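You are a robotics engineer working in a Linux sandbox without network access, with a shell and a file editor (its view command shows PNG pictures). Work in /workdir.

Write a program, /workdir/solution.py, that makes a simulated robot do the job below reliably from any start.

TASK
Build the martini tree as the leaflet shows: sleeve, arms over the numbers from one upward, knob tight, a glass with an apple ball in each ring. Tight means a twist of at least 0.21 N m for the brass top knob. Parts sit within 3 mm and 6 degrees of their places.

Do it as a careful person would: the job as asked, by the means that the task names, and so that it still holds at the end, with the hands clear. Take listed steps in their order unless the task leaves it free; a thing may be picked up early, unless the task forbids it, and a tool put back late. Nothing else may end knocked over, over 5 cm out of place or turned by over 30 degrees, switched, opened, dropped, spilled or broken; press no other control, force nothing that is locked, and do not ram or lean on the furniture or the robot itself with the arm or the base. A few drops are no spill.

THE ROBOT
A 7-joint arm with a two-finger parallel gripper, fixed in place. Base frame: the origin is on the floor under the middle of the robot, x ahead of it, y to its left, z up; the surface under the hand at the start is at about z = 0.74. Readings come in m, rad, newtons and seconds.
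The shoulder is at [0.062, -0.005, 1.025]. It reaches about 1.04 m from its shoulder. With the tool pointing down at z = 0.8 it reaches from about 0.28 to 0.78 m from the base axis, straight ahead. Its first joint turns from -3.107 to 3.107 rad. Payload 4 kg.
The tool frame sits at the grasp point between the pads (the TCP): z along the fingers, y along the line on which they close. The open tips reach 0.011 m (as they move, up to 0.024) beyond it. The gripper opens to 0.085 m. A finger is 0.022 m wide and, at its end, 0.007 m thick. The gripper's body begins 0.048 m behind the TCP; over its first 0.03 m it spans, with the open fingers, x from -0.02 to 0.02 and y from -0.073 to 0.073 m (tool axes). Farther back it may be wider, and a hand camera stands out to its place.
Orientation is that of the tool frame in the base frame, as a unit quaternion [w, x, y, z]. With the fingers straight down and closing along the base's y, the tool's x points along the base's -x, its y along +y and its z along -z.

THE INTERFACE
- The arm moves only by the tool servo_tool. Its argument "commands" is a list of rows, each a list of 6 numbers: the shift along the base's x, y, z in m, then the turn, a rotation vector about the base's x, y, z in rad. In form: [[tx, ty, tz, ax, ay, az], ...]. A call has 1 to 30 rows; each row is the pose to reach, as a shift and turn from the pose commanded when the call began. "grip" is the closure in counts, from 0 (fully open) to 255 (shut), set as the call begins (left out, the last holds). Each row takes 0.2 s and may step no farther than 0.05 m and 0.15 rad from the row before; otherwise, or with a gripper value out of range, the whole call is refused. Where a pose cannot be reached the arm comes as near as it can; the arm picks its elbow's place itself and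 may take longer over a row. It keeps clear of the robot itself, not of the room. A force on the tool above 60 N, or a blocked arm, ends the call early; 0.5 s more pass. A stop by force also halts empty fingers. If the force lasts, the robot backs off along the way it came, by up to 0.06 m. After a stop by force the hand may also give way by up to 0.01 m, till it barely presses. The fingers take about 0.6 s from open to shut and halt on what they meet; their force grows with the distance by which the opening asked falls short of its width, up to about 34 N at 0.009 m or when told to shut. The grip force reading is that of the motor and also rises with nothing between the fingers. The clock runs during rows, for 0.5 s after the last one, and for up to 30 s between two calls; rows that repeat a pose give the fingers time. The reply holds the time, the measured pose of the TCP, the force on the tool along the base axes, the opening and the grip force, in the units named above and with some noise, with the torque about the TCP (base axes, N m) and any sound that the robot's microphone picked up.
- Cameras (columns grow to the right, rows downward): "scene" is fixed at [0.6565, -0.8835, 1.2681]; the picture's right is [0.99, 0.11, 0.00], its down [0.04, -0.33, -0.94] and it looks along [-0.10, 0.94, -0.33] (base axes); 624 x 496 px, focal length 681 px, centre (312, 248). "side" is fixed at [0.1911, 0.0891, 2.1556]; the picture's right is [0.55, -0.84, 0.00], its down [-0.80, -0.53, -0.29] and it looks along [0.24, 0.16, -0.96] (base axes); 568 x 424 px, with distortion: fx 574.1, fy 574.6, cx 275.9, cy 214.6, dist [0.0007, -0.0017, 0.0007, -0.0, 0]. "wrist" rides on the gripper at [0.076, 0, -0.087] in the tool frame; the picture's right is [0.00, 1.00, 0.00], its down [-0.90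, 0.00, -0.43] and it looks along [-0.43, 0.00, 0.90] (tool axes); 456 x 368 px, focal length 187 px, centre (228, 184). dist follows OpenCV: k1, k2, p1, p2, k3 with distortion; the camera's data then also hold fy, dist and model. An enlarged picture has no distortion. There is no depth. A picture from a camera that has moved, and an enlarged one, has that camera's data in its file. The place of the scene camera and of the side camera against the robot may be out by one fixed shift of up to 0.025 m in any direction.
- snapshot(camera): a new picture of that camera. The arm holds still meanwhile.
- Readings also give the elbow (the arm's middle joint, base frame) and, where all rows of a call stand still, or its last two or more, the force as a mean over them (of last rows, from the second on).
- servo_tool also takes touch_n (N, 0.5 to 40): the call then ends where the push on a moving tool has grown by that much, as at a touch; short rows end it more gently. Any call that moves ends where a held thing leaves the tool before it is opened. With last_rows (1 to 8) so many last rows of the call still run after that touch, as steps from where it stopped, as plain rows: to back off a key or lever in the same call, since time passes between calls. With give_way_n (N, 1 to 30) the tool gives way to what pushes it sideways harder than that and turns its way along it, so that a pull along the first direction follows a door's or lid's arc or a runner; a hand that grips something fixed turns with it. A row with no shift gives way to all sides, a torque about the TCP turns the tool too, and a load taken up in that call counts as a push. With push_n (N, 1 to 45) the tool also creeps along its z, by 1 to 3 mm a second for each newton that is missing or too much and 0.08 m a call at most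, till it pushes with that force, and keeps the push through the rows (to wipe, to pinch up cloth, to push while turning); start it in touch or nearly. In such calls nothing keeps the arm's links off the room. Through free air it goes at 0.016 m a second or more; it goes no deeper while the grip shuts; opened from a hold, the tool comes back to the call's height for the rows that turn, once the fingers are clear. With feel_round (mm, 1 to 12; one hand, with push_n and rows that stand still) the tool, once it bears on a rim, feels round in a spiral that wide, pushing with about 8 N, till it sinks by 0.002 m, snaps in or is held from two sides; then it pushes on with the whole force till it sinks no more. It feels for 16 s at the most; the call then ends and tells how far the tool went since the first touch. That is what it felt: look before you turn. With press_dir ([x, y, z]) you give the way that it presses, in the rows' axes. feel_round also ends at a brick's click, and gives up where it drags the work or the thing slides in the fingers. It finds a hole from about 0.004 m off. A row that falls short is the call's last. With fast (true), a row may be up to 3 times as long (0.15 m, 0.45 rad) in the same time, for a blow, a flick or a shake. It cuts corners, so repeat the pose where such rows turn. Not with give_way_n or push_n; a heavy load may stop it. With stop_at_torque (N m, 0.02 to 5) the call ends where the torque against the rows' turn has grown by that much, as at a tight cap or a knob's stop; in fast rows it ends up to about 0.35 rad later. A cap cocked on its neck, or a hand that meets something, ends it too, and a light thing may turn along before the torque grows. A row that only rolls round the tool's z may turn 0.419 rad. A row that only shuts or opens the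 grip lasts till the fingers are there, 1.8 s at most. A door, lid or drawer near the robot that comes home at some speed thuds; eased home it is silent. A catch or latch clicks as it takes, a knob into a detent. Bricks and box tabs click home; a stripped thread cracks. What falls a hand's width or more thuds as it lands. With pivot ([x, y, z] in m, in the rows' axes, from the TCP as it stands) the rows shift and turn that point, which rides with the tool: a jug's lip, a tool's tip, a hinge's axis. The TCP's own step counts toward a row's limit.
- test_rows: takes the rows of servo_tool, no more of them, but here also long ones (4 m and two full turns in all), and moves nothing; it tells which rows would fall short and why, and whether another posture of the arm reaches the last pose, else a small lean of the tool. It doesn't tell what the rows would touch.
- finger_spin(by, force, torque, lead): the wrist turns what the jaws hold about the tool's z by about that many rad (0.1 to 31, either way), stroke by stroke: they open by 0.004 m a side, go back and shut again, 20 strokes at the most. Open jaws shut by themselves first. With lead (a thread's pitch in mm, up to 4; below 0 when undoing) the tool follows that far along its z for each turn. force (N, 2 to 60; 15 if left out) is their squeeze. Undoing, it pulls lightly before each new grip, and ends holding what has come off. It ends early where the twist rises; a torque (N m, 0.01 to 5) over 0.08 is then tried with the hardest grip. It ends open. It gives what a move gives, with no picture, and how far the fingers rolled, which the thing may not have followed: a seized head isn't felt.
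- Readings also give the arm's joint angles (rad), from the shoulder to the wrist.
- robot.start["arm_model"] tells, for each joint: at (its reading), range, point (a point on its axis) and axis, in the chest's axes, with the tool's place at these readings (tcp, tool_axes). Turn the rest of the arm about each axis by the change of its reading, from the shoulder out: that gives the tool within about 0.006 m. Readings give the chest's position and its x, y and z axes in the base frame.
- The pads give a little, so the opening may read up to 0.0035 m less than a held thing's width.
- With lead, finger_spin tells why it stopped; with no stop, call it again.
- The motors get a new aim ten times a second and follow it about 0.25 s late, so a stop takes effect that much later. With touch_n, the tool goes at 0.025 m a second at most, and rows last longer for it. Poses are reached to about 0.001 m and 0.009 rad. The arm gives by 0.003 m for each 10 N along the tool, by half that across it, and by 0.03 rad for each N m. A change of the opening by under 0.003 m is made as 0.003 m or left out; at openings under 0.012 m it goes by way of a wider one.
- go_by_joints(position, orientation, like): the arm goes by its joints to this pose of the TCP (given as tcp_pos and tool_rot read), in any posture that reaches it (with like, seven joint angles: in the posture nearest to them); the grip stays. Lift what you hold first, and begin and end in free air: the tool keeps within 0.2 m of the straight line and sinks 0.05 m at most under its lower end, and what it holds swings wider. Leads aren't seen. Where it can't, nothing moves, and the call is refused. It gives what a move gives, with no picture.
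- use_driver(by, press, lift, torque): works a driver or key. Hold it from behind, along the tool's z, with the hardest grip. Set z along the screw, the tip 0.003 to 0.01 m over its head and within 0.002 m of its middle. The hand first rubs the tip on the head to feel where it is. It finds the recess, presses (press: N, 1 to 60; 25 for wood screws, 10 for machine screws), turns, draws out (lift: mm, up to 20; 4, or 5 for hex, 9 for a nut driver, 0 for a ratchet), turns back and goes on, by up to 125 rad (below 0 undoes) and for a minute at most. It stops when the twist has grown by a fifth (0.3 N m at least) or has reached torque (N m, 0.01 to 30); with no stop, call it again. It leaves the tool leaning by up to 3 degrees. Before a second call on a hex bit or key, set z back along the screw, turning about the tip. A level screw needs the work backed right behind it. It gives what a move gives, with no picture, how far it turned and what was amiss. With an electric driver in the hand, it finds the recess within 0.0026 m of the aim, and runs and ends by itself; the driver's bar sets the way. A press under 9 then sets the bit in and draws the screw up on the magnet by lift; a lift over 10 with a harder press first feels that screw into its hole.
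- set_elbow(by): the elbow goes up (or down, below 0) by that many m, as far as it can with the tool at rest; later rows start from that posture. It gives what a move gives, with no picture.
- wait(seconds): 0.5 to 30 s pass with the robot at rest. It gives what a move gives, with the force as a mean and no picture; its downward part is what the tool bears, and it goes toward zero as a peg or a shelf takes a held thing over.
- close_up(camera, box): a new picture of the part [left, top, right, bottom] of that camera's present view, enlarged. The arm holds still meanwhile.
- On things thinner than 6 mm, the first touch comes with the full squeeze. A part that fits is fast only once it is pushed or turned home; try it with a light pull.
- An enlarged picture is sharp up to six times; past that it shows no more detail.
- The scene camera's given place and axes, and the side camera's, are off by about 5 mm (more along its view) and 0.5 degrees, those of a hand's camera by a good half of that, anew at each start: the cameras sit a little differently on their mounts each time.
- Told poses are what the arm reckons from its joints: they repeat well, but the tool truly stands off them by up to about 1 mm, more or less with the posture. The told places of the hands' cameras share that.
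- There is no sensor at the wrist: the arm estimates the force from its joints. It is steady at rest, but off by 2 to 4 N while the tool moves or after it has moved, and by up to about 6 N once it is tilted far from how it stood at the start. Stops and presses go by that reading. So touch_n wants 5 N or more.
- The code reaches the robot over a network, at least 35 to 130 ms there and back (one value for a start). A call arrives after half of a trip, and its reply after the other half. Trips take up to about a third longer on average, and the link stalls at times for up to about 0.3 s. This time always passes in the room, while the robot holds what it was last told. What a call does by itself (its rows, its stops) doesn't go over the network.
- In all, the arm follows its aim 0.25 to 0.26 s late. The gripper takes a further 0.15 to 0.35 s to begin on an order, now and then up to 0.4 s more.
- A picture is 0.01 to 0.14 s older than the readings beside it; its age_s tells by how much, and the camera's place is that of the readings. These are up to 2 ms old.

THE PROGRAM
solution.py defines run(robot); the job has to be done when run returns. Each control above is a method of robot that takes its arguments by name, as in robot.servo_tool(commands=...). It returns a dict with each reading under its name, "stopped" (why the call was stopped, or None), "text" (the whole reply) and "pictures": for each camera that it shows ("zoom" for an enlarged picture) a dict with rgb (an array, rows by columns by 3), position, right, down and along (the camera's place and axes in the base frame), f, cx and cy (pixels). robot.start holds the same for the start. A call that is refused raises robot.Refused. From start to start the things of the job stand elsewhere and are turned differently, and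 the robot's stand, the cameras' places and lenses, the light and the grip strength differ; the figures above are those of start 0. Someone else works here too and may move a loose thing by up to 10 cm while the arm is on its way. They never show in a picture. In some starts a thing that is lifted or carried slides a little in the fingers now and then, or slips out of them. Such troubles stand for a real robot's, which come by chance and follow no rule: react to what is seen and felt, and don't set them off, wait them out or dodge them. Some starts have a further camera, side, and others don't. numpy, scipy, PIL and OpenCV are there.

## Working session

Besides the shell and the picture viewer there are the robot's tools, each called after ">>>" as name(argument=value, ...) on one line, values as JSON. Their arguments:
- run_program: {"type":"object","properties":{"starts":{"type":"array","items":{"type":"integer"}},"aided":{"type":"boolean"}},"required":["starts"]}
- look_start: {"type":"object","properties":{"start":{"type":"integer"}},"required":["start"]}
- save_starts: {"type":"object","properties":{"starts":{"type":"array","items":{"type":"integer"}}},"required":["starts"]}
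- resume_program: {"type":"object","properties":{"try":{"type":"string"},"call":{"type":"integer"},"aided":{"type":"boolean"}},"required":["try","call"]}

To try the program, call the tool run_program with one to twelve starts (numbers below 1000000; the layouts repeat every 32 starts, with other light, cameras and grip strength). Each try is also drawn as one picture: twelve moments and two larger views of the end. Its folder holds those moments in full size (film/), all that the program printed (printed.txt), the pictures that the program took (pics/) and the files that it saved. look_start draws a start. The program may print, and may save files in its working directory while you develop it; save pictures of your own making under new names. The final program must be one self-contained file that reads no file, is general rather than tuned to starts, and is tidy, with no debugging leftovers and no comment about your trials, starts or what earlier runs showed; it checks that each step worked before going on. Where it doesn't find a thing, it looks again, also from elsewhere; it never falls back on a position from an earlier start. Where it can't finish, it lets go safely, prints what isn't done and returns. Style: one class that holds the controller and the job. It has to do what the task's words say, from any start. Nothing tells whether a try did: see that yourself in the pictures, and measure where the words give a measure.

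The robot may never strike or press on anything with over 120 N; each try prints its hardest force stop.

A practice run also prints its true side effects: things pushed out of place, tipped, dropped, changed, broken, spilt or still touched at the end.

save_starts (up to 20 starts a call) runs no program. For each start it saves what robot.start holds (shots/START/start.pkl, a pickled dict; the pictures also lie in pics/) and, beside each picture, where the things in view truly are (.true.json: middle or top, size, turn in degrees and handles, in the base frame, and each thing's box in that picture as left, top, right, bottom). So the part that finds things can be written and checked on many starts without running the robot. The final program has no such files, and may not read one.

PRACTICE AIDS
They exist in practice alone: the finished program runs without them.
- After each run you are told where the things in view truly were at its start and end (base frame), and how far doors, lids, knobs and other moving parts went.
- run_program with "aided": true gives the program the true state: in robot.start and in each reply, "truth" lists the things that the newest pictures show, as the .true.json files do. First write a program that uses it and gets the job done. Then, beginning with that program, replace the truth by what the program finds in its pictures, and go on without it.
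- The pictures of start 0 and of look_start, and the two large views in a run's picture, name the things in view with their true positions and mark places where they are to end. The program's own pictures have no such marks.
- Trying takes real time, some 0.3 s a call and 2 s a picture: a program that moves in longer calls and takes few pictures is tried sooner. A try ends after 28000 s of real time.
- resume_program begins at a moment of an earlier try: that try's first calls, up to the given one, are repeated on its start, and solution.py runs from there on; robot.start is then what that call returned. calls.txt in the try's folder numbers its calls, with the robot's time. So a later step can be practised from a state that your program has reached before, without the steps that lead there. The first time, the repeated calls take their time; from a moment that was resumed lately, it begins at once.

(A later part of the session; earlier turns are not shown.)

```bash
cd /workdir; ls; ls runs | tail -30; wc -l dev/p*.py
```

```text
dev
pics
runs
shots
solution.py
start0
032_start22
032_start4
033_start13
034_start11
034_start16
034_start18
035_start18
036_start16
037_start16
038_start11
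038_start16
038_start2
038_start31
039_start16
039_start2
039_start20
039_start31
039_start9
040_start32
040_start34
040_start36
040_start37
040_start41
040_start45
040_start46
040_start49
040_start53
040_start56
040_start59
040_start63
   419 dev/p1_head.py
   449 dev/p2_see.py
    78 dev/p3_grip.py
   206 dev/p4_move.py
   245 dev/p5_look.py
   174 dev/p6_plan.py
   353 dev/p7_job.py
  1924 total
```

```bash
cd /workdir; cat dev/p7_job.py
```

```text
    # ----------------------------------------------------------------------------------- handling

    def grasp(self, plan):
        """Closes the fingers on a part, looking at it on the way down."""
        thing, target = plan.thing, plan.path[-1]
        self.travel(plan.path[0], plan.joints[0])
        self.set_opening(plan.width + SLACK[thing.kind])
        self.way_out, self.in_doubt = self.tool, True
        self.check_around(thing)
        for height in (0.025, 0):
            self.watch_base()
            before = thing.pose
            if not self.measure(thing, [self.close_up(surface(thing))], (0.002, 0.002, 0.001), 0.02):
                raise Mishap(f"the {thing.kind} is not where it was")
            pinch = carry(inv(before) @ target, fingertip(plan.width) * UP)[2] * UP
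            target = shifted(target, carry(thing.pose, pinch) - carry(before, pinch),
                             np.cross(before[:3, 2], thing.pose[:3, 2]), carry(before, pinch))
            self.move(pose(height * plan.away) @ target, touch=8)
        self.set_opening(plan.width - SQUEEZE[thing.kind])
        thing.grip, thing.width, thing.setbacks = in_hand(thing.kind, inv(self.tool) @ thing.pose), plan.width, 0
        self.loose, self.mounted = without(self.loose, thing), without(self.mounted, thing)
        self.held, thing.source = thing, Record(above=plan.path[0], joints=plan.joints[0], tool=self.tool)
        if not self.holding() or abs(self.opening + 0.001 - plan.width) > 0.004:
            self.let_go()
            raise Mishap(f"the fingers did not close on the {thing.kind}")
        self.in_doubt = False

    def pick(self, plan):
        """Takes up a loose part and sees how it lies in the hand."""
        self.grasp(plan)
        self.move(pose(LIFT * plan.away) @ self.tool, step=0.012)
        self.look_at_hand(anew=True)

    def check_around(self, thing):
        """Makes sure that what stood round a part is still in its place."""
        near = [other for other in without(self.loose, thing) if norm(middle(other) - middle(thing)) < 0.12]
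        view = self.close_up(np.vstack([surface(other) for other in near + [thing]]))
        for other in near:
            if (in_sight(view, surface(other)[::8]).mean() > 0.9 and self.setbacks < 3
                    and self.is_gone(other, [view], (0.002, 0.002, 0.0001), 0.002)):
                raise Mishap(f"a {other.kind} near the {thing.kind} is not where it was")

    def look_at_hand(self, anew=False):
        """Measures how the held part lies in the hand; unless it has just been taken, it should lie as before."""
        thing, before = self.held, self.held.grip
        if not self.holding():
            raise Mishap(f"the {thing.kind} has slipped out of the fingers")
        view = self.close_up(carry(self.tool @ before, cloud(thing.kind)), 0.006)
        turns = turn("z", np.array([0, -12, 12, -24, 24, 36] if anew and thing.kind == "sleeve" else [0]) * DEG)
        pinch = carry(self.tool, (fingertip(thing.width) - 0.008) * UP)
        swings = [*product([0], (0, -7, 7, -14, 14, -22, 22, -30, 30)), *product((-5, 5, -10, 10), [0])]
        for slips in ([(0, (0, 0))], product((0, 0.005, 0.01), swings)):
            guesses = [shifted(self.tool @ before @ turned, -drop * UP, self.tool[:3, :2] @ swing * DEG, pinch)
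                       for (drop, swing), turned in product(slips, turns)]
            thing.pose = guesses[0]
            seen = self.measure(thing, [view], 0.002, 0.03, 0.08, guesses=guesses)
            if thing.score > SURE[thing.kind]:
                break
        if not seen:
            raise Mishap(f"cannot make out the {thing.kind} in the hand")
        thing.grip = in_hand(thing.kind, inv(self.tool) @ thing.pose)
        swing, shift = norm((thing.grip - before)[:3, 2:], axis=0)
        if not anew and (shift > 0.008 or swing > 0.1):
            raise Mishap(f"the {thing.kind} has slid in the fingers")

    def look_at_base(self, *views):
        if not self.measure(self.base, views, (0.002, 0.002, 1e-5), 1e-5, 0.001):
            self.disc = None
            raise Mishap("the base is not where it was")
        self.base.pose = turned_to_marks(self.base.pose, views)

    def let_go(self):
        """Opens the fingers and draws them back; until it is seen again, the part may lie anywhere."""
        thing, self.held, self.in_doubt = self.held, None, True
        thing.pose = self.tool @ thing.grip
        self.set_opening(thing.width + SLACK[thing.kind])
        self.way_out = self.tool @ pose(-0.07 * UP)
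        self.move(self.way_out, step=0.012)
        return thing

    def over(self, seat, height):
        """The tool pose that has the held part at a height over its seat."""
        return lifted(self.base.pose @ seat, height) @ inv(self.held.grip)

    def height_over(self, seat):
        return (self.tool @ self.held.grip - self.base.pose @ seat)[2, 3]

    def lower(self, seat, height, force=6, step=0.01):
        """Lowers the held part to a height over its seat; tells how far over that it has come to stand."""
        target, opening = self.over(seat, height), self.held.width + SLACK[self.held.kind]
        if self.clearance(between([self.tool, target], 0.006), opening, self.obstacles(), 0.001) <= 0:
            raise Mishap(f"the {self.held.kind} lies so in the fingers that the hand would touch something")
        self.slide(target, step, force)
        if not self.holding():
            raise Mishap(f"the {self.held.kind} has slipped out of the fingers")
        return self.height_over(seat) - height

    def thread(self, seat, entry):
        """Feels the held part past the edge that it meets at this height over its seat."""
        for attempt in range(8):
            aim = pose(0.0007 * attempt ** 0.5 * heading(2.4 * attempt)) @ seat
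            self.lower(aim, entry + 0.004)
            if self.held.kind != "glass":  # its faint foot does not show against the ring
                self.look_at_hand()
            if self.lower(aim, entry - 0.015, 5, 0.003) < 0.005:
                return
        raise Mishap(f"the {self.held.kind} does not go in")

    def come_over_rod(self, plan):
        """Measures the rod's top from aside, then brings the held part over it."""
        top = carry(self.base.pose, corners(0.012, SHOULDER))
        self.look_at_base(self.close_up(surface(self.base)), self.close_up(top))
        self.way_out = self.over(plan.seat, plan.goal.rise)
        self.move(self.way_out)
        self.look_at_hand()

    def stack(self, plan):
        """Guides the held sleeve or arm down the rod."""
        self.come_over_rod(plan)
        self.thread(plan.seat, SHOULDER - carry(plan.seat, cloud(self.held.kind))[:, 2].min())
        if self.lower(plan.seat, -0.001, 10) > 0.003 and self.lower(plan.seat, -0.001, 20) > 0.008:
            raise Mishap(f"the {self.held.kind} sticks on the rod")

    def screw_on(self, plan):
        """Sets the held knob on the stud and turns it tight."""
        self.come_over_rod(plan)
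        for attempt in range(8):
            aim = pose(0.0007 * attempt ** 0.5 * heading(2.4 * attempt)) @ plan.seat
            self.lower(aim, 0.004)
            self.look_at_hand()
            if self.lower(aim, -0.009, 6, 0.003) < 0.0055:
                return self.tighten(plan)
        raise Mishap("the knob does not go on the stud")

    def twist(self):
        """Turns the knob on a little with the hardest grip and tells the twist: the torque that letting go ends."""
        self.set_opening(0)
        self.move(self.tool @ turn("z", 0.12))
        wound = self.reply["torque"][2]
        self.set_opening(self.held.width + SLACK["knob"])
        return wound - self.reply["torque"][2]

    def tighten(self, plan):
        """Spins the knob between the fingers down the stud until it is tight on the arms."""
        for _ in range(6):
            stopped = self.read(self.robot.finger_spin(by=31, lead=PITCH_MM, torque=1.35 * TIGHT)) or ""
            self.way_out = lifted(self.tool, 0.05)
            if stopped:
                break
            self.slide(lifted(self.tool, -self.height_over(self.rest("knob", plan.goal.number))), touch=8)
        self.tight = "rose to the torque" in stopped or any(self.twist() > 1.1 * TIGHT for _ in range(3))

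    def hang(self, plan):
        """Lowers the held glass, foot first, through an arm's ring."""
        arm = self.part_on_tree("arm", plan.goal.number)
        view = self.close_up(carry(arm.pose, circle(RING_OUTER, 0, RING_AT)[:, :3]))
        if self.is_gone(arm, [view], (0.002, 0.002, 0.0003), 0.003, guesses=arm.pose @ PLAY):
            self.disc = None
            raise Mishap("the ring is not where it was")
        seat = self.seats("glass", plan.goal.number)[plan.index]
        self.way_out = self.over(seat, plan.goal.rise)
        self.move(self.way_out, touch=8)
        self.thread(seat, GLASS_WAIST)
        self.settle(plan)

    def settle(self, plan):
        """Sets the held glass upright into the ring round its stem; it is not drawn out again: its foot may catch."""
        seat = min(self.seats("glass", plan.goal.number), key=lambda seat: norm(self.over(seat, 0) - self.tool))
        with suppress(Mishap):
            self.lower(seat, 0.012, 5)
            self.look_at_hand()
        with suppress(Mishap):
            if self.lower(seat, 0, 5, 0.004) > 0.004:
                self.lower(seat, 0, 7, 0.004)

    def fill(self, plan):
        """Brings the held ball into the mouth of a glass."""
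        glass = self.part_on_tree("glass", plan.goal.number)
        if self.is_gone(glass, [self.close_up(surface(glass))], (0.002, 0.002, 0.001)):
            self.disc = None
            raise Mishap("the glass is not where it was")
        if self.lower(self.seats("ball", plan.goal.number)[plan.index], 0, 5) > 0.003:
            raise Mishap("the hand met something over the glass")

    def rest(self, kind, number):
        """The pose in the base's frame that a part has on the finished tree."""
        if kind == "knob":
            return pose((DISC + SLEEVE + KIT["arm"] * HUB) * UP)
        if kind == "ball":
            return pose(carry(self.part_on_tree("glass", number).seat, BALL_SEAT * UP))
        return self.seats(kind, number)[0]

    def note_if_seated(self, kind, number, views):
        """Counts a part as mounted if the views show it in its place on the tree; a knob that is higher is slack."""
        thing = Record(kind=kind, number=number, pose=self.base.pose @ self.rest(kind, number))
        guesses = lifted(thing.pose, np.c_[[0, 0.004, 0.008, 0.012] if kind == "knob" else [0]])
        if not self.measure(thing, views, (0.001, 0.001, 0.0005), 0.05 if kind == "glass" else 0.003, guesses=guesses):
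            return False
        if kind == "knob" and thing.pose[2, 3] > guesses[0, 2, 3] + 0.0035:
            self.tight = False
        self.mounted.append(thing)
        return True

    def mount(self, plan, work):
        """Does this work with the held part on the tree, lets go and sees that the part is in its place."""
        kind, number = self.held.kind, plan.goal.number
        self.reviewed = False
        work(plan)
        self.let_go()
        view = self.close_up(carry(self.base.pose @ self.rest(kind, number), cloud(kind)))
        if not self.note_if_seated(kind, number, [view]):
            raise Mishap(f"the {kind} is not in its place on the tree")

    def park(self, plan):
        """Sets the held part down on the table, lets go and sees how it lies."""
        with suppress(Mishap):
            self.look_at_hand()
        self.lower(plan.seat, -0.001)
        thing = self.let_go()
        self.loose.append(thing)
        view = self.close_up(surface(thing))
        if not any(self.measure(thing, [view], 0.003, 0.05, 0.2, reach) for reach in (0.003, 0.007)):
            raise Mishap(f"the {thing.kind} is not where it was let go")

    def turn_over(self, plan):
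        """Stands an arm that is held from below on its ring, and lays it flat while its hub turns in the fingers."""
        self.look_at_hand()
        self.lower(plan.seat, -0.001)
        for tool in swinging_down(self.base.pose @ plan.seat[None])[1:, 0] @ self.tool:
            self.slide(tool, 0.008, touch=20)
        self.let_go()

    def put_back(self):
        """Sets the held part down where it was taken, or, if there is no way there, on what is under it."""
        source = self.held.source
        try:
            self.travel(source.above, source.joints)
            self.slide(lifted(source.tool, -0.002), touch=6)
        except NoWay:
            self.slide(lifted(self.tool, TABLE - self.tool[2, 3]), touch=6)
        self.let_go()

    def put_down(self):
        """Takes the held part to the tree, or else to the table; after some setbacks with it, it is set down anyhow."""
        thing, in_doubt = self.held, self.in_doubt
        goals = self.goals(thing.kind) if thing.setbacks < 3 else [self.parking(thing.kind)] * (thing.setbacks < 6)
        plans = (self.plan_placing(thing, thing.grip, thing.width, goal, self.joints) for goal in goals)
        plan = next(filter(None, plans), None)
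        if plan is None:
            self.put_back()
            raise Mishap(f"found no place for the {thing.kind}")
        self.travel(plan.path[0], plan.joints[0])
        self.way_out = self.tool
        if plan.goal.ways is PARKED:
            self.park(plan)
        elif plan.goal.ways is ON_ITS_RING:
            self.turn_over(plan)
            in_doubt = True
        else:
            self.look_at_hand()
            self.mount(plan, {"knob": self.screw_on, "glass": self.hang, "ball": self.fill}.get(thing.kind, self.stack))
        self.in_doubt = in_doubt

    def amiss(self):
        """The parts on the tree that need a hand: a knob that is not tight, and glasses that hang askew."""
        askew = min(ASKEW + 0.5 * DEG * self.mendings, 6 * DEG)
        return [thing for thing in self.mounted if thing.kind == "knob" and not self.tight
                or thing.kind == "glass" and thing.pose[2, 2] < np.cos(askew)]

    def mend(self, thing):
        """Takes hold of a part on the tree again, to tighten it or to set it upright."""
        self.setbacks += 1
        self.mendings += 1
        plan = self.plan_pick(thing, self.goal(thing.kind, thing.number))
        if plan is None:
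            self.in_doubt = True
            raise Mishap(f"found no grip on the {thing.kind} on the tree")
        self.grasp(plan)
        self.mount(plan.placing, self.tighten if thing.kind == "knob" else self.settle)
        self.in_doubt = False

    # ------------------------------------------------------------------------------------ the job

    def review_tree(self):
        """Looks at the tree from three sides to see which parts are on it, and gives the views."""
        centre = self.base.pose[:3, 3]
        crown = centre + np.vstack([circle(CROWN, height)[:, :3] for height in (0, ROD_TOP)])
        views = self.from_three_sides(centre, crown)
        self.look_at_base(*views)
        for thing in self.tree()[1:]:
            if thing.kind == "arm":
                self.measure(thing, views, (0.0005, 0.0005, 0.0003), 0.003, guesses=thing.pose @ PLAY)
            if thing.kind in ("glass", "ball") and self.is_gone(thing, views, 0.001, 0.05):
                self.mounted = without(self.mounted, thing)
        undone = self.undone()
        for kind, number in [step for step in undone if step == undone[0] or step[0] == undone[0][0] == "ball"]:
            self.note_if_seated(kind, number, views)
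        self.reviewed = True
        return views

    def advance(self):
        """Does the next thing that has to be done."""
        if self.disc is None:
            self.find_base()
        elif self.held:
            self.put_down()
        elif self.in_doubt:
            self.survey()
        elif not self.reviewed and self.undone()[:1] in ([("glass", 0)], [("ball", 0)], []):
            self.review_tree()
        elif self.amiss():
            self.mend(self.amiss()[0])
        else:
            self.pick(self.choose())

    def back_out(self):
        """Gets the hand into free air after a mishap."""
        self.setbacks += 1
        self.read(self.robot.wait(seconds=0.5))
        if self.held and not self.holding():
            self.set_opening(self.held.width + SLACK[self.held.kind])
            self.held, self.in_doubt = None, True
        if self.held:
            self.held.setbacks += 1
        if self.way_out is not None and self.slide(self.way_out, 0.01, 8 if self.held else 20) and self.held:
            with suppress(Mishap):
                self.let_go()  # it has caught on something

    def build(self):
        """Works until the tree is seen to be complete or nothing more comes of it, and says what is left undone."""
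        fewest, fruitless = len(STEPS), 0
        while (self.undone() or self.amiss() or not self.reviewed) and fruitless < 40:
            try:
                self.advance()
            except (Mishap, self.robot.Refused) as mishap:
                self.log(f"MISHAP {mishap}")  # DEBUG
                print(f"Trying again: {str(mishap).split(';')[0]}.")
                if CONFIG.get("strict"): return  # DEBUG
                self.back_out()
            fruitless += 1
            if len(self.undone()) < fewest:
                fewest, fruitless, self.setbacks = len(self.undone()), 0, 0
        if self.held:
            with suppress(Mishap, self.robot.Refused):
                self.put_back()
        left = self.undone() + [(part.kind, part.number) for part in self.amiss()]
        left = [f"{kind} {number + 1}" for kind, number in left]
        print(f"Not done: {', '.join(left)}." if left else "The martini tree is built.")


def run(robot):
    MartiniTreeBuilder(robot).build()
```

```bash
cd /workdir; cat dev/p4_move.py; cat dev/p5_look.py
```

```text
class MartiniTreeBuilder:
    """The controller and the job."""

    def __init__(self, robot):
        self.robot = robot
        self.tool_error = np.eye(4)  # where the fingers are in the told tool frame
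        self.lag = np.zeros(6)       # how far the tool stands off the pose that was commanded
        self.read(robot.start)
        self.lens = robot.start["pictures"]["wrist"]
        self.eye_in_hand = inv(self.tool) @ self.told_camera(self.lens)  # the hand camera in the tool frame
        self.mount_error = np.eye(4)  # its true pose in its told frame
        self.base = None
        self.numbers = None  # angles of the numbers one to five in the base's frame
        self.disc = None     # the base in the scene camera's picture; None while its place is in doubt
        self.loose = []      # the parts that lie about
        self.mounted = []    # the parts on the tree, each with its seat in the base's frame
        self.held = None     # the part in the hand, with its grip: its pose in the tool frame
        self.in_doubt = True  # whether parts may lie elsewhere than thought
        self.reviewed = False  # whether the tree has been looked over since it was last worked on
        self.tight = False   # whether the knob has been felt to be tight
        self.setbacks = 0    # how often things went wrong since the last part was mounted
        self.mendings = 0    # how often a part on the tree was taken hold of again
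        self.way_out = None  # a free tool pose that a straight move leads back to
        self.boards, self.table, self.grey, self.bare = [], None, None, None
        self.fixtures = np.zeros((0, 3))
        self.random = np.random.default_rng(0)

    # ------------------------------------------------------------------------------------- moving

    def read(self, reply):
        """Takes over the readings of a reply and tells why the call was stopped, if it was."""
        self.reply = reply
        axes = Rotation.from_quat(np.roll(reply["tool_rot"], -1)).as_matrix()
        self.tool = pose(reply["tcp_pos"], axes) @ self.tool_error
        self.joints = np.array(reply["joint angles"])
        self.opening = reply["gripper_width"]
        return reply["stopped"]

    def slide(self, target, step=0.02, touch=None):
        """Moves the tool straight to a pose, or to a touch of so many newtons; tells why it was stopped, if it was."""
        change = difference(self.tool, target) - self.lag
        count = int(np.clip(np.ceil(max(norm(change[:3]) / step, norm(change[3:]) / 0.08)), 1, 29))
        shares = np.r_[np.arange(1, count + 1) / count, 1]
        stopped = self.read(self.robot.servo_tool(commands=np.outer(shares, change).tolist(),
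                                                  **{"touch_n": touch} if touch else {}))
        miss = difference(self.tool, target)
        self.lag = 0.7 * miss * (not stopped and norm(miss[:3]) < 0.002 and norm(miss[3:]) < 0.02)
        return stopped

    def move(self, target, **options):
        """Moves the tool straight to a pose where nothing should be in its way."""
        if self.slide(target, **options):
            raise Mishap(self.reply["stopped"])

    def set_opening(self, width):
        counts = int(np.clip(round((0.0851 - width) / 0.000333), 0, 255))
        self.read(self.robot.servo_tool(commands=[[0.0] * 6], grip=counts))

    def holding(self):
        """Whether the fingers still press on the held part."""
        return self.reply["grip_force"] > 2 and self.opening > 0.6 * self.held.width

    def tree(self):
        """The base and all that is on it."""
        for thing in self.mounted:
            thing.pose = self.base.pose @ thing.seat
        return [self.base] + self.mounted if self.base else []

    def obstacles(self, things=None, points=None):
        """A search tree over these things, or all that stand about, and these points, or the room's."""
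        things = self.tree() + self.loose if things is None else things
        return search_tree(b"".join(thing.pose.tobytes() for thing in things), tuple(thing.kind for thing in things),
                           np.asarray(self.fixtures if points is None else points).tobytes())

    def round_the_rod(self):
        """A search tree over the space in which the rod may stand if someone has just moved the base."""
        points = np.vstack([grid((0, 0), 0.1, 0.025, height) for height in np.linspace(0, ROD_TOP, 8)]).reshape(-1, 3)
        return self.obstacles([], carry(self.base.pose, points[norm(points[:, :2], axis=1) < 0.1]))

    def ground(self, points):
        """Height of the table, the board or the base's disc under points."""
        heights = np.full(len(points), TABLE)
        for board in self.boards:
            heights[(abs(carry(inv(board.pose), points)[:, :2]) < board.half).all(1)] = TABLE + BOARD
        heights[norm(points[:, :2] - self.base.pose[:2, 3], axis=1) < 0.075] = TABLE + DISC
        return heights

    def headroom(self, tools, opening):
        """How far the hand keeps above the table, and above the boards with their rings and pegs."""
        points = (hand_corners(opening) @ np.swapaxes(np.array(tools)[:, :3], 1, 2)).reshape(-1, 3)
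        if self.table is None or self.disc is None:
            return points[:, 2].min() - TABLE - 0.3  # anything may stand anywhere
        ground = self.ground(points)
        return (points[:, 2] - ground - 0.0025 * (ground > TABLE)).min()

    @staticmethod
    def clearance(tools, opening, obstacles, enough=0.03):
        """The least distance from the hand to the obstacles."""
        corners = hand_corners(opening)[:, :3]
        low, high, least = corners.min(0) - enough, corners.max(0) + enough, enough
        for tool in tools:
            points = carry(inv(tool), obstacles.data[obstacles.query_ball_point(carry(tool, -0.16 * UP), 0.25)])
            points = points[((points > low) & (points < high)).all(1)]
            least = min(least, hand_distance(points, opening).min(initial=enough))
            if least <= 0:
                break
        return least

    @staticmethod
    def elbow_room(joints, obstacles):
        """How far the middle line of the forearm keeps from the surroundings, as far as that matters."""
        elbow, wrist, _ = forward(joints)
        points = np.linspace(elbow, wrist, 6).reshape(-1, 3)
        return min(points[:, 2].min() - TABLE, obstacles.query(points, distance_upper_bound=0.1)[0].min())

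    def hop(self, joints, tool, splits=3):
        """Goes by the joints to a posture and its tool pose, in shorter stages where the robot refuses."""
        orientation = np.roll(Rotation.from_matrix(tool[:3, :3]).as_quat(), 1)
        try:
            reply = self.robot.go_by_joints(position=tool[:3, 3].tolist(), orientation=orientation.tolist(),
                                            like=joints.tolist())
        except self.robot.Refused as refusal:
            if not splits:
                if mast_distance(joints) > mast_distance(self.joints):  # only the servo leads away from the mast
                    self.slide(tool, touch=10)
                raise NoWay("the robot refused a route") from refusal
            halfway = (self.joints + joints) / 2
            self.hop(halfway, forward(halfway)[2], splits - 1)
            self.hop(joints, tool, splits - 1)
        else:
            if self.read(reply):
                raise Mishap(reply["stopped"])

    def travel(self, tool, joints):
        """Takes the arm to a tool pose and posture by joint moves that keep clear of everything."""
        self.way_out = None
        route = next(self.free_routes(self.joints, joints, self.obstacles()), None)
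        if route is None:
            raise NoWay("found no free route")
        for stop in route[1:-1]:
            self.hop(stop, forward(stop)[2])
        self.watch_base()
        self.hop(joints, tool @ inv(self.tool_error))
        self.read(self.robot.wait(seconds=0.5))
        self.lag = np.zeros(6)

    def free_routes(self, start, goal, obstacles):
        """Those routes on which the arm, the hand and its load touch nothing."""
        def room(tool):
            least = min(self.clearance([tool], self.opening, obstacles), 0.6 * self.headroom([tool], self.opening))
            if self.held:
                load = carry(tool @ self.held.grip, cloud(self.held.kind)[::3])
                least = min(least, obstacles.query(load, distance_upper_bound=0.03)[0].min(),
                            0.6 * (load[:, 2] - self.ground(load)).min())
            return least

        ends = forward([start, goal])[2]
        margins = [min(room(end) * 0.8, room(end) - 0.002) for end in ends]
        from_mast = min(0.062, mast_distance([start, goal]).min() - 0.005)
        from_things = min(FOREARM, self.elbow_room([start, goal], obstacles) - 0.005)

        def free(first, second, growth, most, berth):
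            q = np.linspace(first, second, 3 + int((abs(second - first) @ [8, 8, 6, 6, 4, 4, 2]) * 4))
            tools = forward(q)[2]
            places = tools[:, :3, 3]
            off_line = norm(places - np.linspace(places[0], places[-1], len(q)), axis=1).max()
            if off_line > 0.17 or places[:, 2].min() < min(places[[0, -1], 2]) - 0.04:
                return False
            passing = norm(places[:, None, :2] - ends[:, :2, 3], axis=2).min(1) > 0.04
            if berth and self.base and self.clearance(tools[passing], self.opening, self.round_the_rod()) < 0.02:
                return False
            needed = np.min([margin + growth * norm(places - end[:3, 3], axis=1)
                             for margin, end in zip(margins, ends)], 0).clip(None, most)
            return (mast_distance(q).min() > from_mast and self.elbow_room(q, obstacles) > from_things
                    and all(room(tools[i]) >= needed[i] for i in np.argsort(places[:, 2])))

        for strictness, tries in (((0.2, 0.028, True), 0), ((0.2, 0.028, False), 0), ((0.05, 0.016, False), 20),
                                  ((0.02, 0.008, False), 60)):
            for route in self.routes(start, goal, tries):
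                if all(free(*leg, *strictness) for leg in zip(route, route[1:])):
                    yield route

    def routes(self, start, goal, tries):
        """Lists of postures from start to goal, the simple and low ones first, and at last some random tries."""
        def raised(q, height):
            wrist = forward(q)[1] + height * UP - SHOULDER_AT
            wrist *= min(1, 0.71 / norm(wrist))
            tool = shifted(forward(q)[2], wrist + SHOULDER_AT - forward(q)[1])
            options = inverse(tool).clip(0.1 - JOINT_LIMITS, JOINT_LIMITS - 0.1)
            return options[abs(options - q).sum(1).argmin()]

        yield [start, goal]
        for height in (0.0, 0.06, 0.12, 0.2, 0.3):
            yield [start, raised((start + goal) / 2, height), goal]
            if height:
                first, last = raised(start, height), raised(goal, height)
                yield [start, first, goal]
                yield [start, last, goal]
                yield [start, first, last, goal]
                yield [start, first, raised((first + last) / 2, 0.03), last, goal]
        for _ in range(tries):
            first, last = (raised(q, self.random.uniform(0.03, 0.3)) for q in (start, goal))
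            detour = np.linspace(first, last, 4)[1:3] + self.random.normal(0, 0.2, (2, 7))
            yield [start, first, *(raised(q, 0.05) for q in detour), last, goal]

    # ------------------------------------------------------------------------------------ looking

    @staticmethod
    def told_camera(picture):
        axes = np.column_stack([picture["right"], picture["down"], picture["along"]])
        return pose(picture["position"], Rotation.from_matrix(axes).as_matrix())

    def make_view(self, picture):
        image, told = picture["rgb"].clip(0, 255).astype(np.uint8), self.told_camera(picture)
        edges, noise = edge_field(picture["rgb"].astype(np.float32))
        return Record(image=image, edges=edges, noise=noise, planes=None, told=told, camera=told @ self.mount_error,
                      focal=picture["f"], centre=np.array([picture["cx"], picture["cy"]]) - 0.5,
                      tool=self.tool, opening=self.opening)

    def enlarge(self, box):
        return self.robot.close_up(camera="wrist", box=[int(round(edge)) for edge in box])["pictures"]["zoom"]

    def pixel_shares(self, camera, points):
        """Where points lie in the picture of the hand camera at this pose, as shares of its width and height."""
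        size = np.array(self.lens["rgb"].shape[1::-1])
        return project(Record(camera=camera, focal=self.lens["f"], centre=size / 2), points) / size

    def close_up(self, points, border=0.01):
        """An enlarged view that holds these points and a border round them."""
        camera, size = self.tool @ self.eye_in_hand, np.array(self.lens["rgb"].shape[1::-1])
        shares = self.pixel_shares(camera, points).clip(0, 1)
        border = border * self.lens["f"] / size / norm(points - camera[:3, 3], axis=1).min()
        extent = np.clip((np.ptp(shares, axis=0) + 2 * border).max(), 1 / 6, 1)
        corner = ((shares.min(0) + shares.max(0) - extent) / 2).clip(0, 1 - extent)
        return self.make_view(self.enlarge(np.r_[corner * size, (corner + extent) * size]))

    def panorama(self, zoom=3):
        """One large view, put together from enlarged pictures of all that the fingers leave free."""
        height, width = self.lens["rgb"].shape[:2]
        rows = int(np.ceil(0.6 * zoom))
        image = np.zeros((rows * height - zoom, zoom * width, 3), np.float32)
        whole = {"f": zoom * self.lens["f"], "cx": zoom * self.lens["cx"], "cy": zoom * self.lens["cy"]}
        for column, row in product(range(zoom), range(rows)):
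            tile = self.enlarge(np.array([column, row, column + 1, row + 1]) * [width, height, width, height] / zoom)
            scale = whole["f"] / tile["f"]
            warp = np.array([[scale, 0, whole["cx"] - 0.5 - scale * (tile["cx"] - 0.5)],
                             [0, scale, whole["cy"] - 0.5 - scale * (tile["cy"] - 0.5)]])
            part = cv2.warpAffine(tile["rgb"], warp, image.shape[1::-1], flags=cv2.INTER_CUBIC,
                                  borderMode=cv2.BORDER_REPLICATE).astype(np.float32)
            top, left = row * height, column * width
            if column or row:  # each picture has its own exposure
                seam = np.s_[top:top + height, left - 1] if column else np.s_[top - 1, :width]
                part *= np.median((image[seam] + 1) / (part[seam] + 1))
            image[top:top + height, left:left + width] = part[top:top + height, left:left + width]
        return self.make_view({**tile, **whole, "rgb": image})

    def go_to_see(self, point, offset, wanted):
        """Aims the camera at a point from about this offset, so that most of the wanted points are in view."""
        inward = unit((SHOULDER_AT - point) * (1, 1, 0))
        tools, costs = [], []
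        pulls = (-0.45, -0.3, -0.15, 0, 0.15, 0.3, 0.5, 0.75, 1)
        for pull, scale, roll in product(pulls, (0.85, 1, 1.2, 1.5), np.arange(12) * 30 * DEG):
            eye = point + scale * norm(offset) * unit(unit(offset) + pull * inward)
            ray = unit(point - eye)
            right = unit(np.cross(np.cross(ray, heading(roll)), ray))
            camera = pose(eye, np.column_stack([right, np.cross(ray, right), ray])) @ turn("x", -18 * DEG)
            tools.append(camera @ inv(self.eye_in_hand))
            shares = self.pixel_shares(camera, wanted)
            unseen = ((shares < 0.03) | (shares > (0.97, 0.62))).any(1).mean()
            costs.append(4 * abs(pull) + 6 * abs(scale - 1) + 12 * unseen)
        joints, effort = postures(np.array(tools)[:, None], self.joints)
        obstacles = self.obstacles()
        usable = (i for i in np.argsort(effort + costs) if np.isfinite(effort[i])
                  and self.clearance([tools[i]], self.opening, obstacles) > 0.025
                  and self.headroom([tools[i]], self.opening) > 0.03
                  and self.elbow_room(joints[i], obstacles) > FOREARM)
        for i in islice(usable, 6):
            with suppress(NoWay):
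                self.travel(tools[i], joints[i, 0])
                return
        raise NoWay("found no place to look from")

    def all_but(self, thing):
        """The things that may hide this one."""
        in_the_hand = [Record(kind=self.held.kind, pose=self.tool @ self.held.grip)] if self.held else []
        return without(self.tree() + self.loose, thing) + in_the_hand * (self.held is not thing)

    def is_gone(self, thing, views, *spreads, **more):
        """Measures a thing that the views should show well; tells whether they show that it is not there."""
        shown = sum(len(visible_outline(view, thing.kind, thing.pose, self.all_but(thing))) for view in views)
        return shown > 25 and not self.measure(thing, views, *spreads, **more) and thing.score < 0.6 * SURE[thing.kind]

    def measure(self, thing, views, shift=0.002, tilt=0.03, yaw=0.05, reach=0.004, guesses=None):
        """Fits a thing to views, near where it is thought to be or near a guess; tells whether it is there."""
        spread = np.r_[np.broadcast_to(shift, 3), tilt, tilt, yaw]
        expected = [thing.pose] if guesses is None else guesses
        found = best_fit(thing.kind, expected, views, spread, reach, self.all_but(thing))
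        thing.score = found.score
        if thing.score > 0.8 * SURE[thing.kind]:
            thing.pose, thing.seat = found.pose, inv(self.base.pose) @ found.pose
        return thing.score > 0.8 * SURE[thing.kind]

    def find_base(self):
        """Looks for the base from high up."""
        self.slide(lifted(self.tool, max(0, TABLE + 0.38 - self.tool[2, 3])), touch=10 if self.base else None)
        for azimuth in (22, -20, 55, 0, -55, 40):
            with suppress(Mishap):
                outward = heading(azimuth * DEG)
                aim = 0.56 * outward + TABLE * UP
                self.go_to_see(aim, 0.52 * UP - 0.04 * outward, oblong(aim, outward, 0.22, 0.42))
                overview = self.panorama(2)
                self.study_base(dark_disc(overview))
                self.boards = self.boards or find_boards([overview], self.base.pose)
                self.watch_base(anew=True)
                return
        raise Mishap("did not find the base")

    def from_three_sides(self, centre, points):
        """Views of points from three places high over a centre."""
        views = []
        for angle in (-100, 0, 100):
            side = carry(turn("z", angle * DEG), unit(centre * (-1, -1, 0)))
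            self.go_to_see(centre + 0.05 * UP, 0.12 * side + 0.4 * UP, points[::len(points) // 50])
            views.append(self.close_up(points))
        return views

    def study_base(self, frame):
        """Measures the base and reads its numbers."""
        views = self.from_three_sides(frame[:3, 3], carry(frame, cloud("base")))
        frame, _, score = calibrate(frame, views)
        frame = turned_to_marks(frame, views)
        numbers, likeness = read_numbers(frame, views)
        self.log(f"BASE score {score:.2f} numbers {likeness:.2f} {numbers / DEG}")  # DEBUG
        if min(score / SURE["base"], likeness / 0.6) < (0.6 if self.mounted else 1):
            raise Mishap("that is not the base")
        self.base, self.numbers = Record(kind="base", pose=frame @ turn("z", numbers[0])), numbers - numbers[0]

    def watch_base(self, anew=False):
        """Makes sure by the scene camera, unless the arm is in its way, that the base has not been moved."""
        if not (anew or self.disc):
            return
        picture = self.robot.snapshot(camera="scene")["pictures"]["scene"]
        light = cv2.GaussianBlur(picture["rgb"].mean(2, dtype=np.float32), (0, 0), 1.5)
        eye = Record(camera=self.told_camera(picture), focal=picture["f"], centre=(picture["cx"], picture["cy"]))
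        if anew:
            rim = project(eye, carry(self.base.pose, circle(0.075, DISC / 2)[:, :3]))
            size = np.ptp(rim, axis=0).astype(int)
            darkest = cv2.minMaxLoc(cv2.getRectSubPix(cv2.blur(light, size), (51, 51), rim.mean(0)))[2]
            centre = rim.mean(0) + darkest - 25
            self.disc = Record(centre=centre, size=size + 16, patch=cv2.getRectSubPix(light, size + 16, centre))
        window = cv2.getRectSubPix(light, self.disc.size + (160, 100), self.disc.centre)
        likeness = cv2.matchTemplate(window, self.disc.patch, cv2.TM_CCOEFF_NORMED)
        elbow, wrist, tool = forward(self.joints)
        arm = project(eye, np.vstack([np.linspace(elbow, wrist, 8), np.linspace(wrist, tool[:3, 3], 8)]))
        hidden = (abs(arm - self.disc.centre) < self.disc.size / 2 + 0.4 * self.disc.size[0]).all(1).any()
        self.log(f"WATCH here {likeness[49:52, 78:83].max():.2f} best {likeness.max():.2f} {np.array(cv2.minMaxLoc(likeness)[3]) - (80, 50)} {'hidden' * int(hidden)}")  # DEBUG
        if not hidden and likeness.max() > max(0.68, likeness[49:52, 78:83].max() + 0.08):
            self.disc = None
            raise Mishap("the base has been moved")

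    def survey(self):
        """Takes stock of the parts on the tree and those that lie about; looks a second time if some are missing."""
        found, of_the_tree = [], [] if self.table is None else self.review_tree()
        for breadth, strictness in ((1, 1), (1.1, 0.8)):
            if any(self.missing(kind, found) for kind in KIT):
                views = self.look_over_table(breadth)
                if self.table is None:
                    self.get_bearings(views)
                new = self.take_stock(views + of_the_tree, found, strictness)
                self.loose = found + new
                for thing in new:
                    if thing.score < 0.8 and (thing.kind in ("arm", "knob") or self.setbacks > 3):
                        self.look_closer(thing, views)
                found = self.loose
        self.in_doubt = False

    def look_closer(self, thing, earlier):
        """Settles by close views from three sides which way round a part lies, and whether it is one at all."""
        spots = grid(middle(thing), 0.025, 0.0027).reshape(-1, 3)
        spots[:, 2] = self.ground(spots)
        ways = USUAL[thing.kind] + UNUSUAL.get(thing.kind, [])
        rivals = search(thing.kind, 14, earlier, spots, self.all_but(thing), ways, thorough=True)
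        with suppress(NoWay):
            views = self.from_three_sides(middle(thing), surface(thing))
            if self.is_gone(thing, views, 0.003, 0.1, 0.1, guesses=[one.pose for one in [thing] + rivals]):
                self.loose = without(self.loose, thing)

    def missing(self, kind, found):
        return KIT[kind] - sum(thing.kind == kind for thing in self.mounted + found + [self.held] if thing)

    def look_over_table(self, breadth):
        """Views from several places of the table round the base and the boards; a breadth over one takes in more."""
        if len(self.boards) == 2:
            first, second = (board.pose[:3, 3] - BOARD * UP for board in self.boards)
            centre, outward = (first + second) / 2, unit(np.cross(first - second, UP))
        else:
            centre, outward = self.base.pose[:3, 3], unit(self.base.pose[:3, 3] * (1, 1, 0))
        outward *= np.sign(outward @ centre)
        along = np.cross(UP, outward)
        along *= np.sign(along @ (self.tool[:3, 3] - centre) + 1e-6)
        wanted, views = oblong(centre, outward, 0.26 * breadth, 0.52 * breadth), []
        for aside, back in (*product((0.33, 0, -0.33), [0.2]), *product((-0.38, -0.15, 0.15, 0.38), [0.03])):
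            with suppress(NoWay):
                aim = centre + self.random.normal((breadth * aside, 0.02), 0.02) @ (along, outward)
                self.go_to_see(aim, 0.46 * UP - back * outward, wanted[abs((wanted - aim) @ along) < 0.35])
                views.append(self.panorama())
        for aside in (0.13, 0, -0.13) if self.table is None else ():  # for what stands at the back
            with suppress(NoWay):
                aim = centre + 0.28 * outward + 0.1 * UP
                wanted = np.vstack([oblong(aim + height * UP, outward, 0.06, 0.35) for height in (-0.1, 0.18)])
                self.go_to_see(aim, 0.38 * UP - 0.42 * outward + aside * along, wanted)
                views.append(self.panorama(2))
        if len(views) < 3:
            raise Mishap("saw too little of the table")
        return views

    def get_bearings(self, views):
        """Finds the true places of the camera and of the fingers on the hand, and the fixed things in the room."""
        frame, self.mount_error, _ = calibrate(self.base.pose, views)
        self.base.pose = turned_to_marks(frame, views)
        leaflets = find_leaflets(views, self.random)
        if not leaflets and self.setbacks < 2:
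            raise Mishap("did not see where the leaflet stands")
        fingers = [self.close_up(carry(self.tool, pad[:, :3]), 0.009) for pad in np.split(pad_edges(self.opening), 2)]
        self.tool_error = pose(finger_offset(fingers))
        self.read(self.reply)
        self.eye_in_hand = inv(self.tool) @ fingers[0].camera
        self.log(f'CALIBRATED {difference(np.eye(4), self.mount_error) * 1000} fingers {self.tool_error[:3, 3] * 1000} base {self.base.pose[:3, 3] * 1000}')  # DEBUG
        self.grey, self.boards = table_grey(views, self.base.pose), find_boards(views, self.base.pose)
        self.table = find_table(views, self.base.pose, self.boards)
        self.fixtures = np.vstack(leaflets + [fence(self.table)])
        self.bare = bare_table(views, self.base.pose, self.table, self.grey)

    def take_stock(self, views, found, strictness):
        """Those of the parts not found so far that the views show."""
        spots = grid(self.base.pose[:3, 3], 0.62, 0.0027).reshape(-1, 3)
        spots = spots[within(self.table, spots, -0.02) & (norm(spots[:, :2], axis=1) < 1.0)]
        spots = spots[cKDTree(self.fixtures[:, :2]).query(spots[:, :2], distance_upper_bound=0.007)[0] > 0.007]
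        spots = spots[busy(views, spots + 0.02 * UP)]
        spots[:, 2] = self.ground(spots)
        known, new = self.tree() + found, []
        for ways, kind in product((USUAL, UNUSUAL), KIT):
            count = self.missing(kind, found + new) if kind in ways else 0
            for thing in search(kind, 2 * count + 10, views, spots, known + new, ways[kind]) if count else ():
                if (self.missing(kind, found + new) and thing.score > strictness * SURE[kind]
                        and has_its_colour(thing, views, self.grey)
                        and not any(overlap(thing, other) for other in known + new)):
                    new.append(thing)
        return new
```

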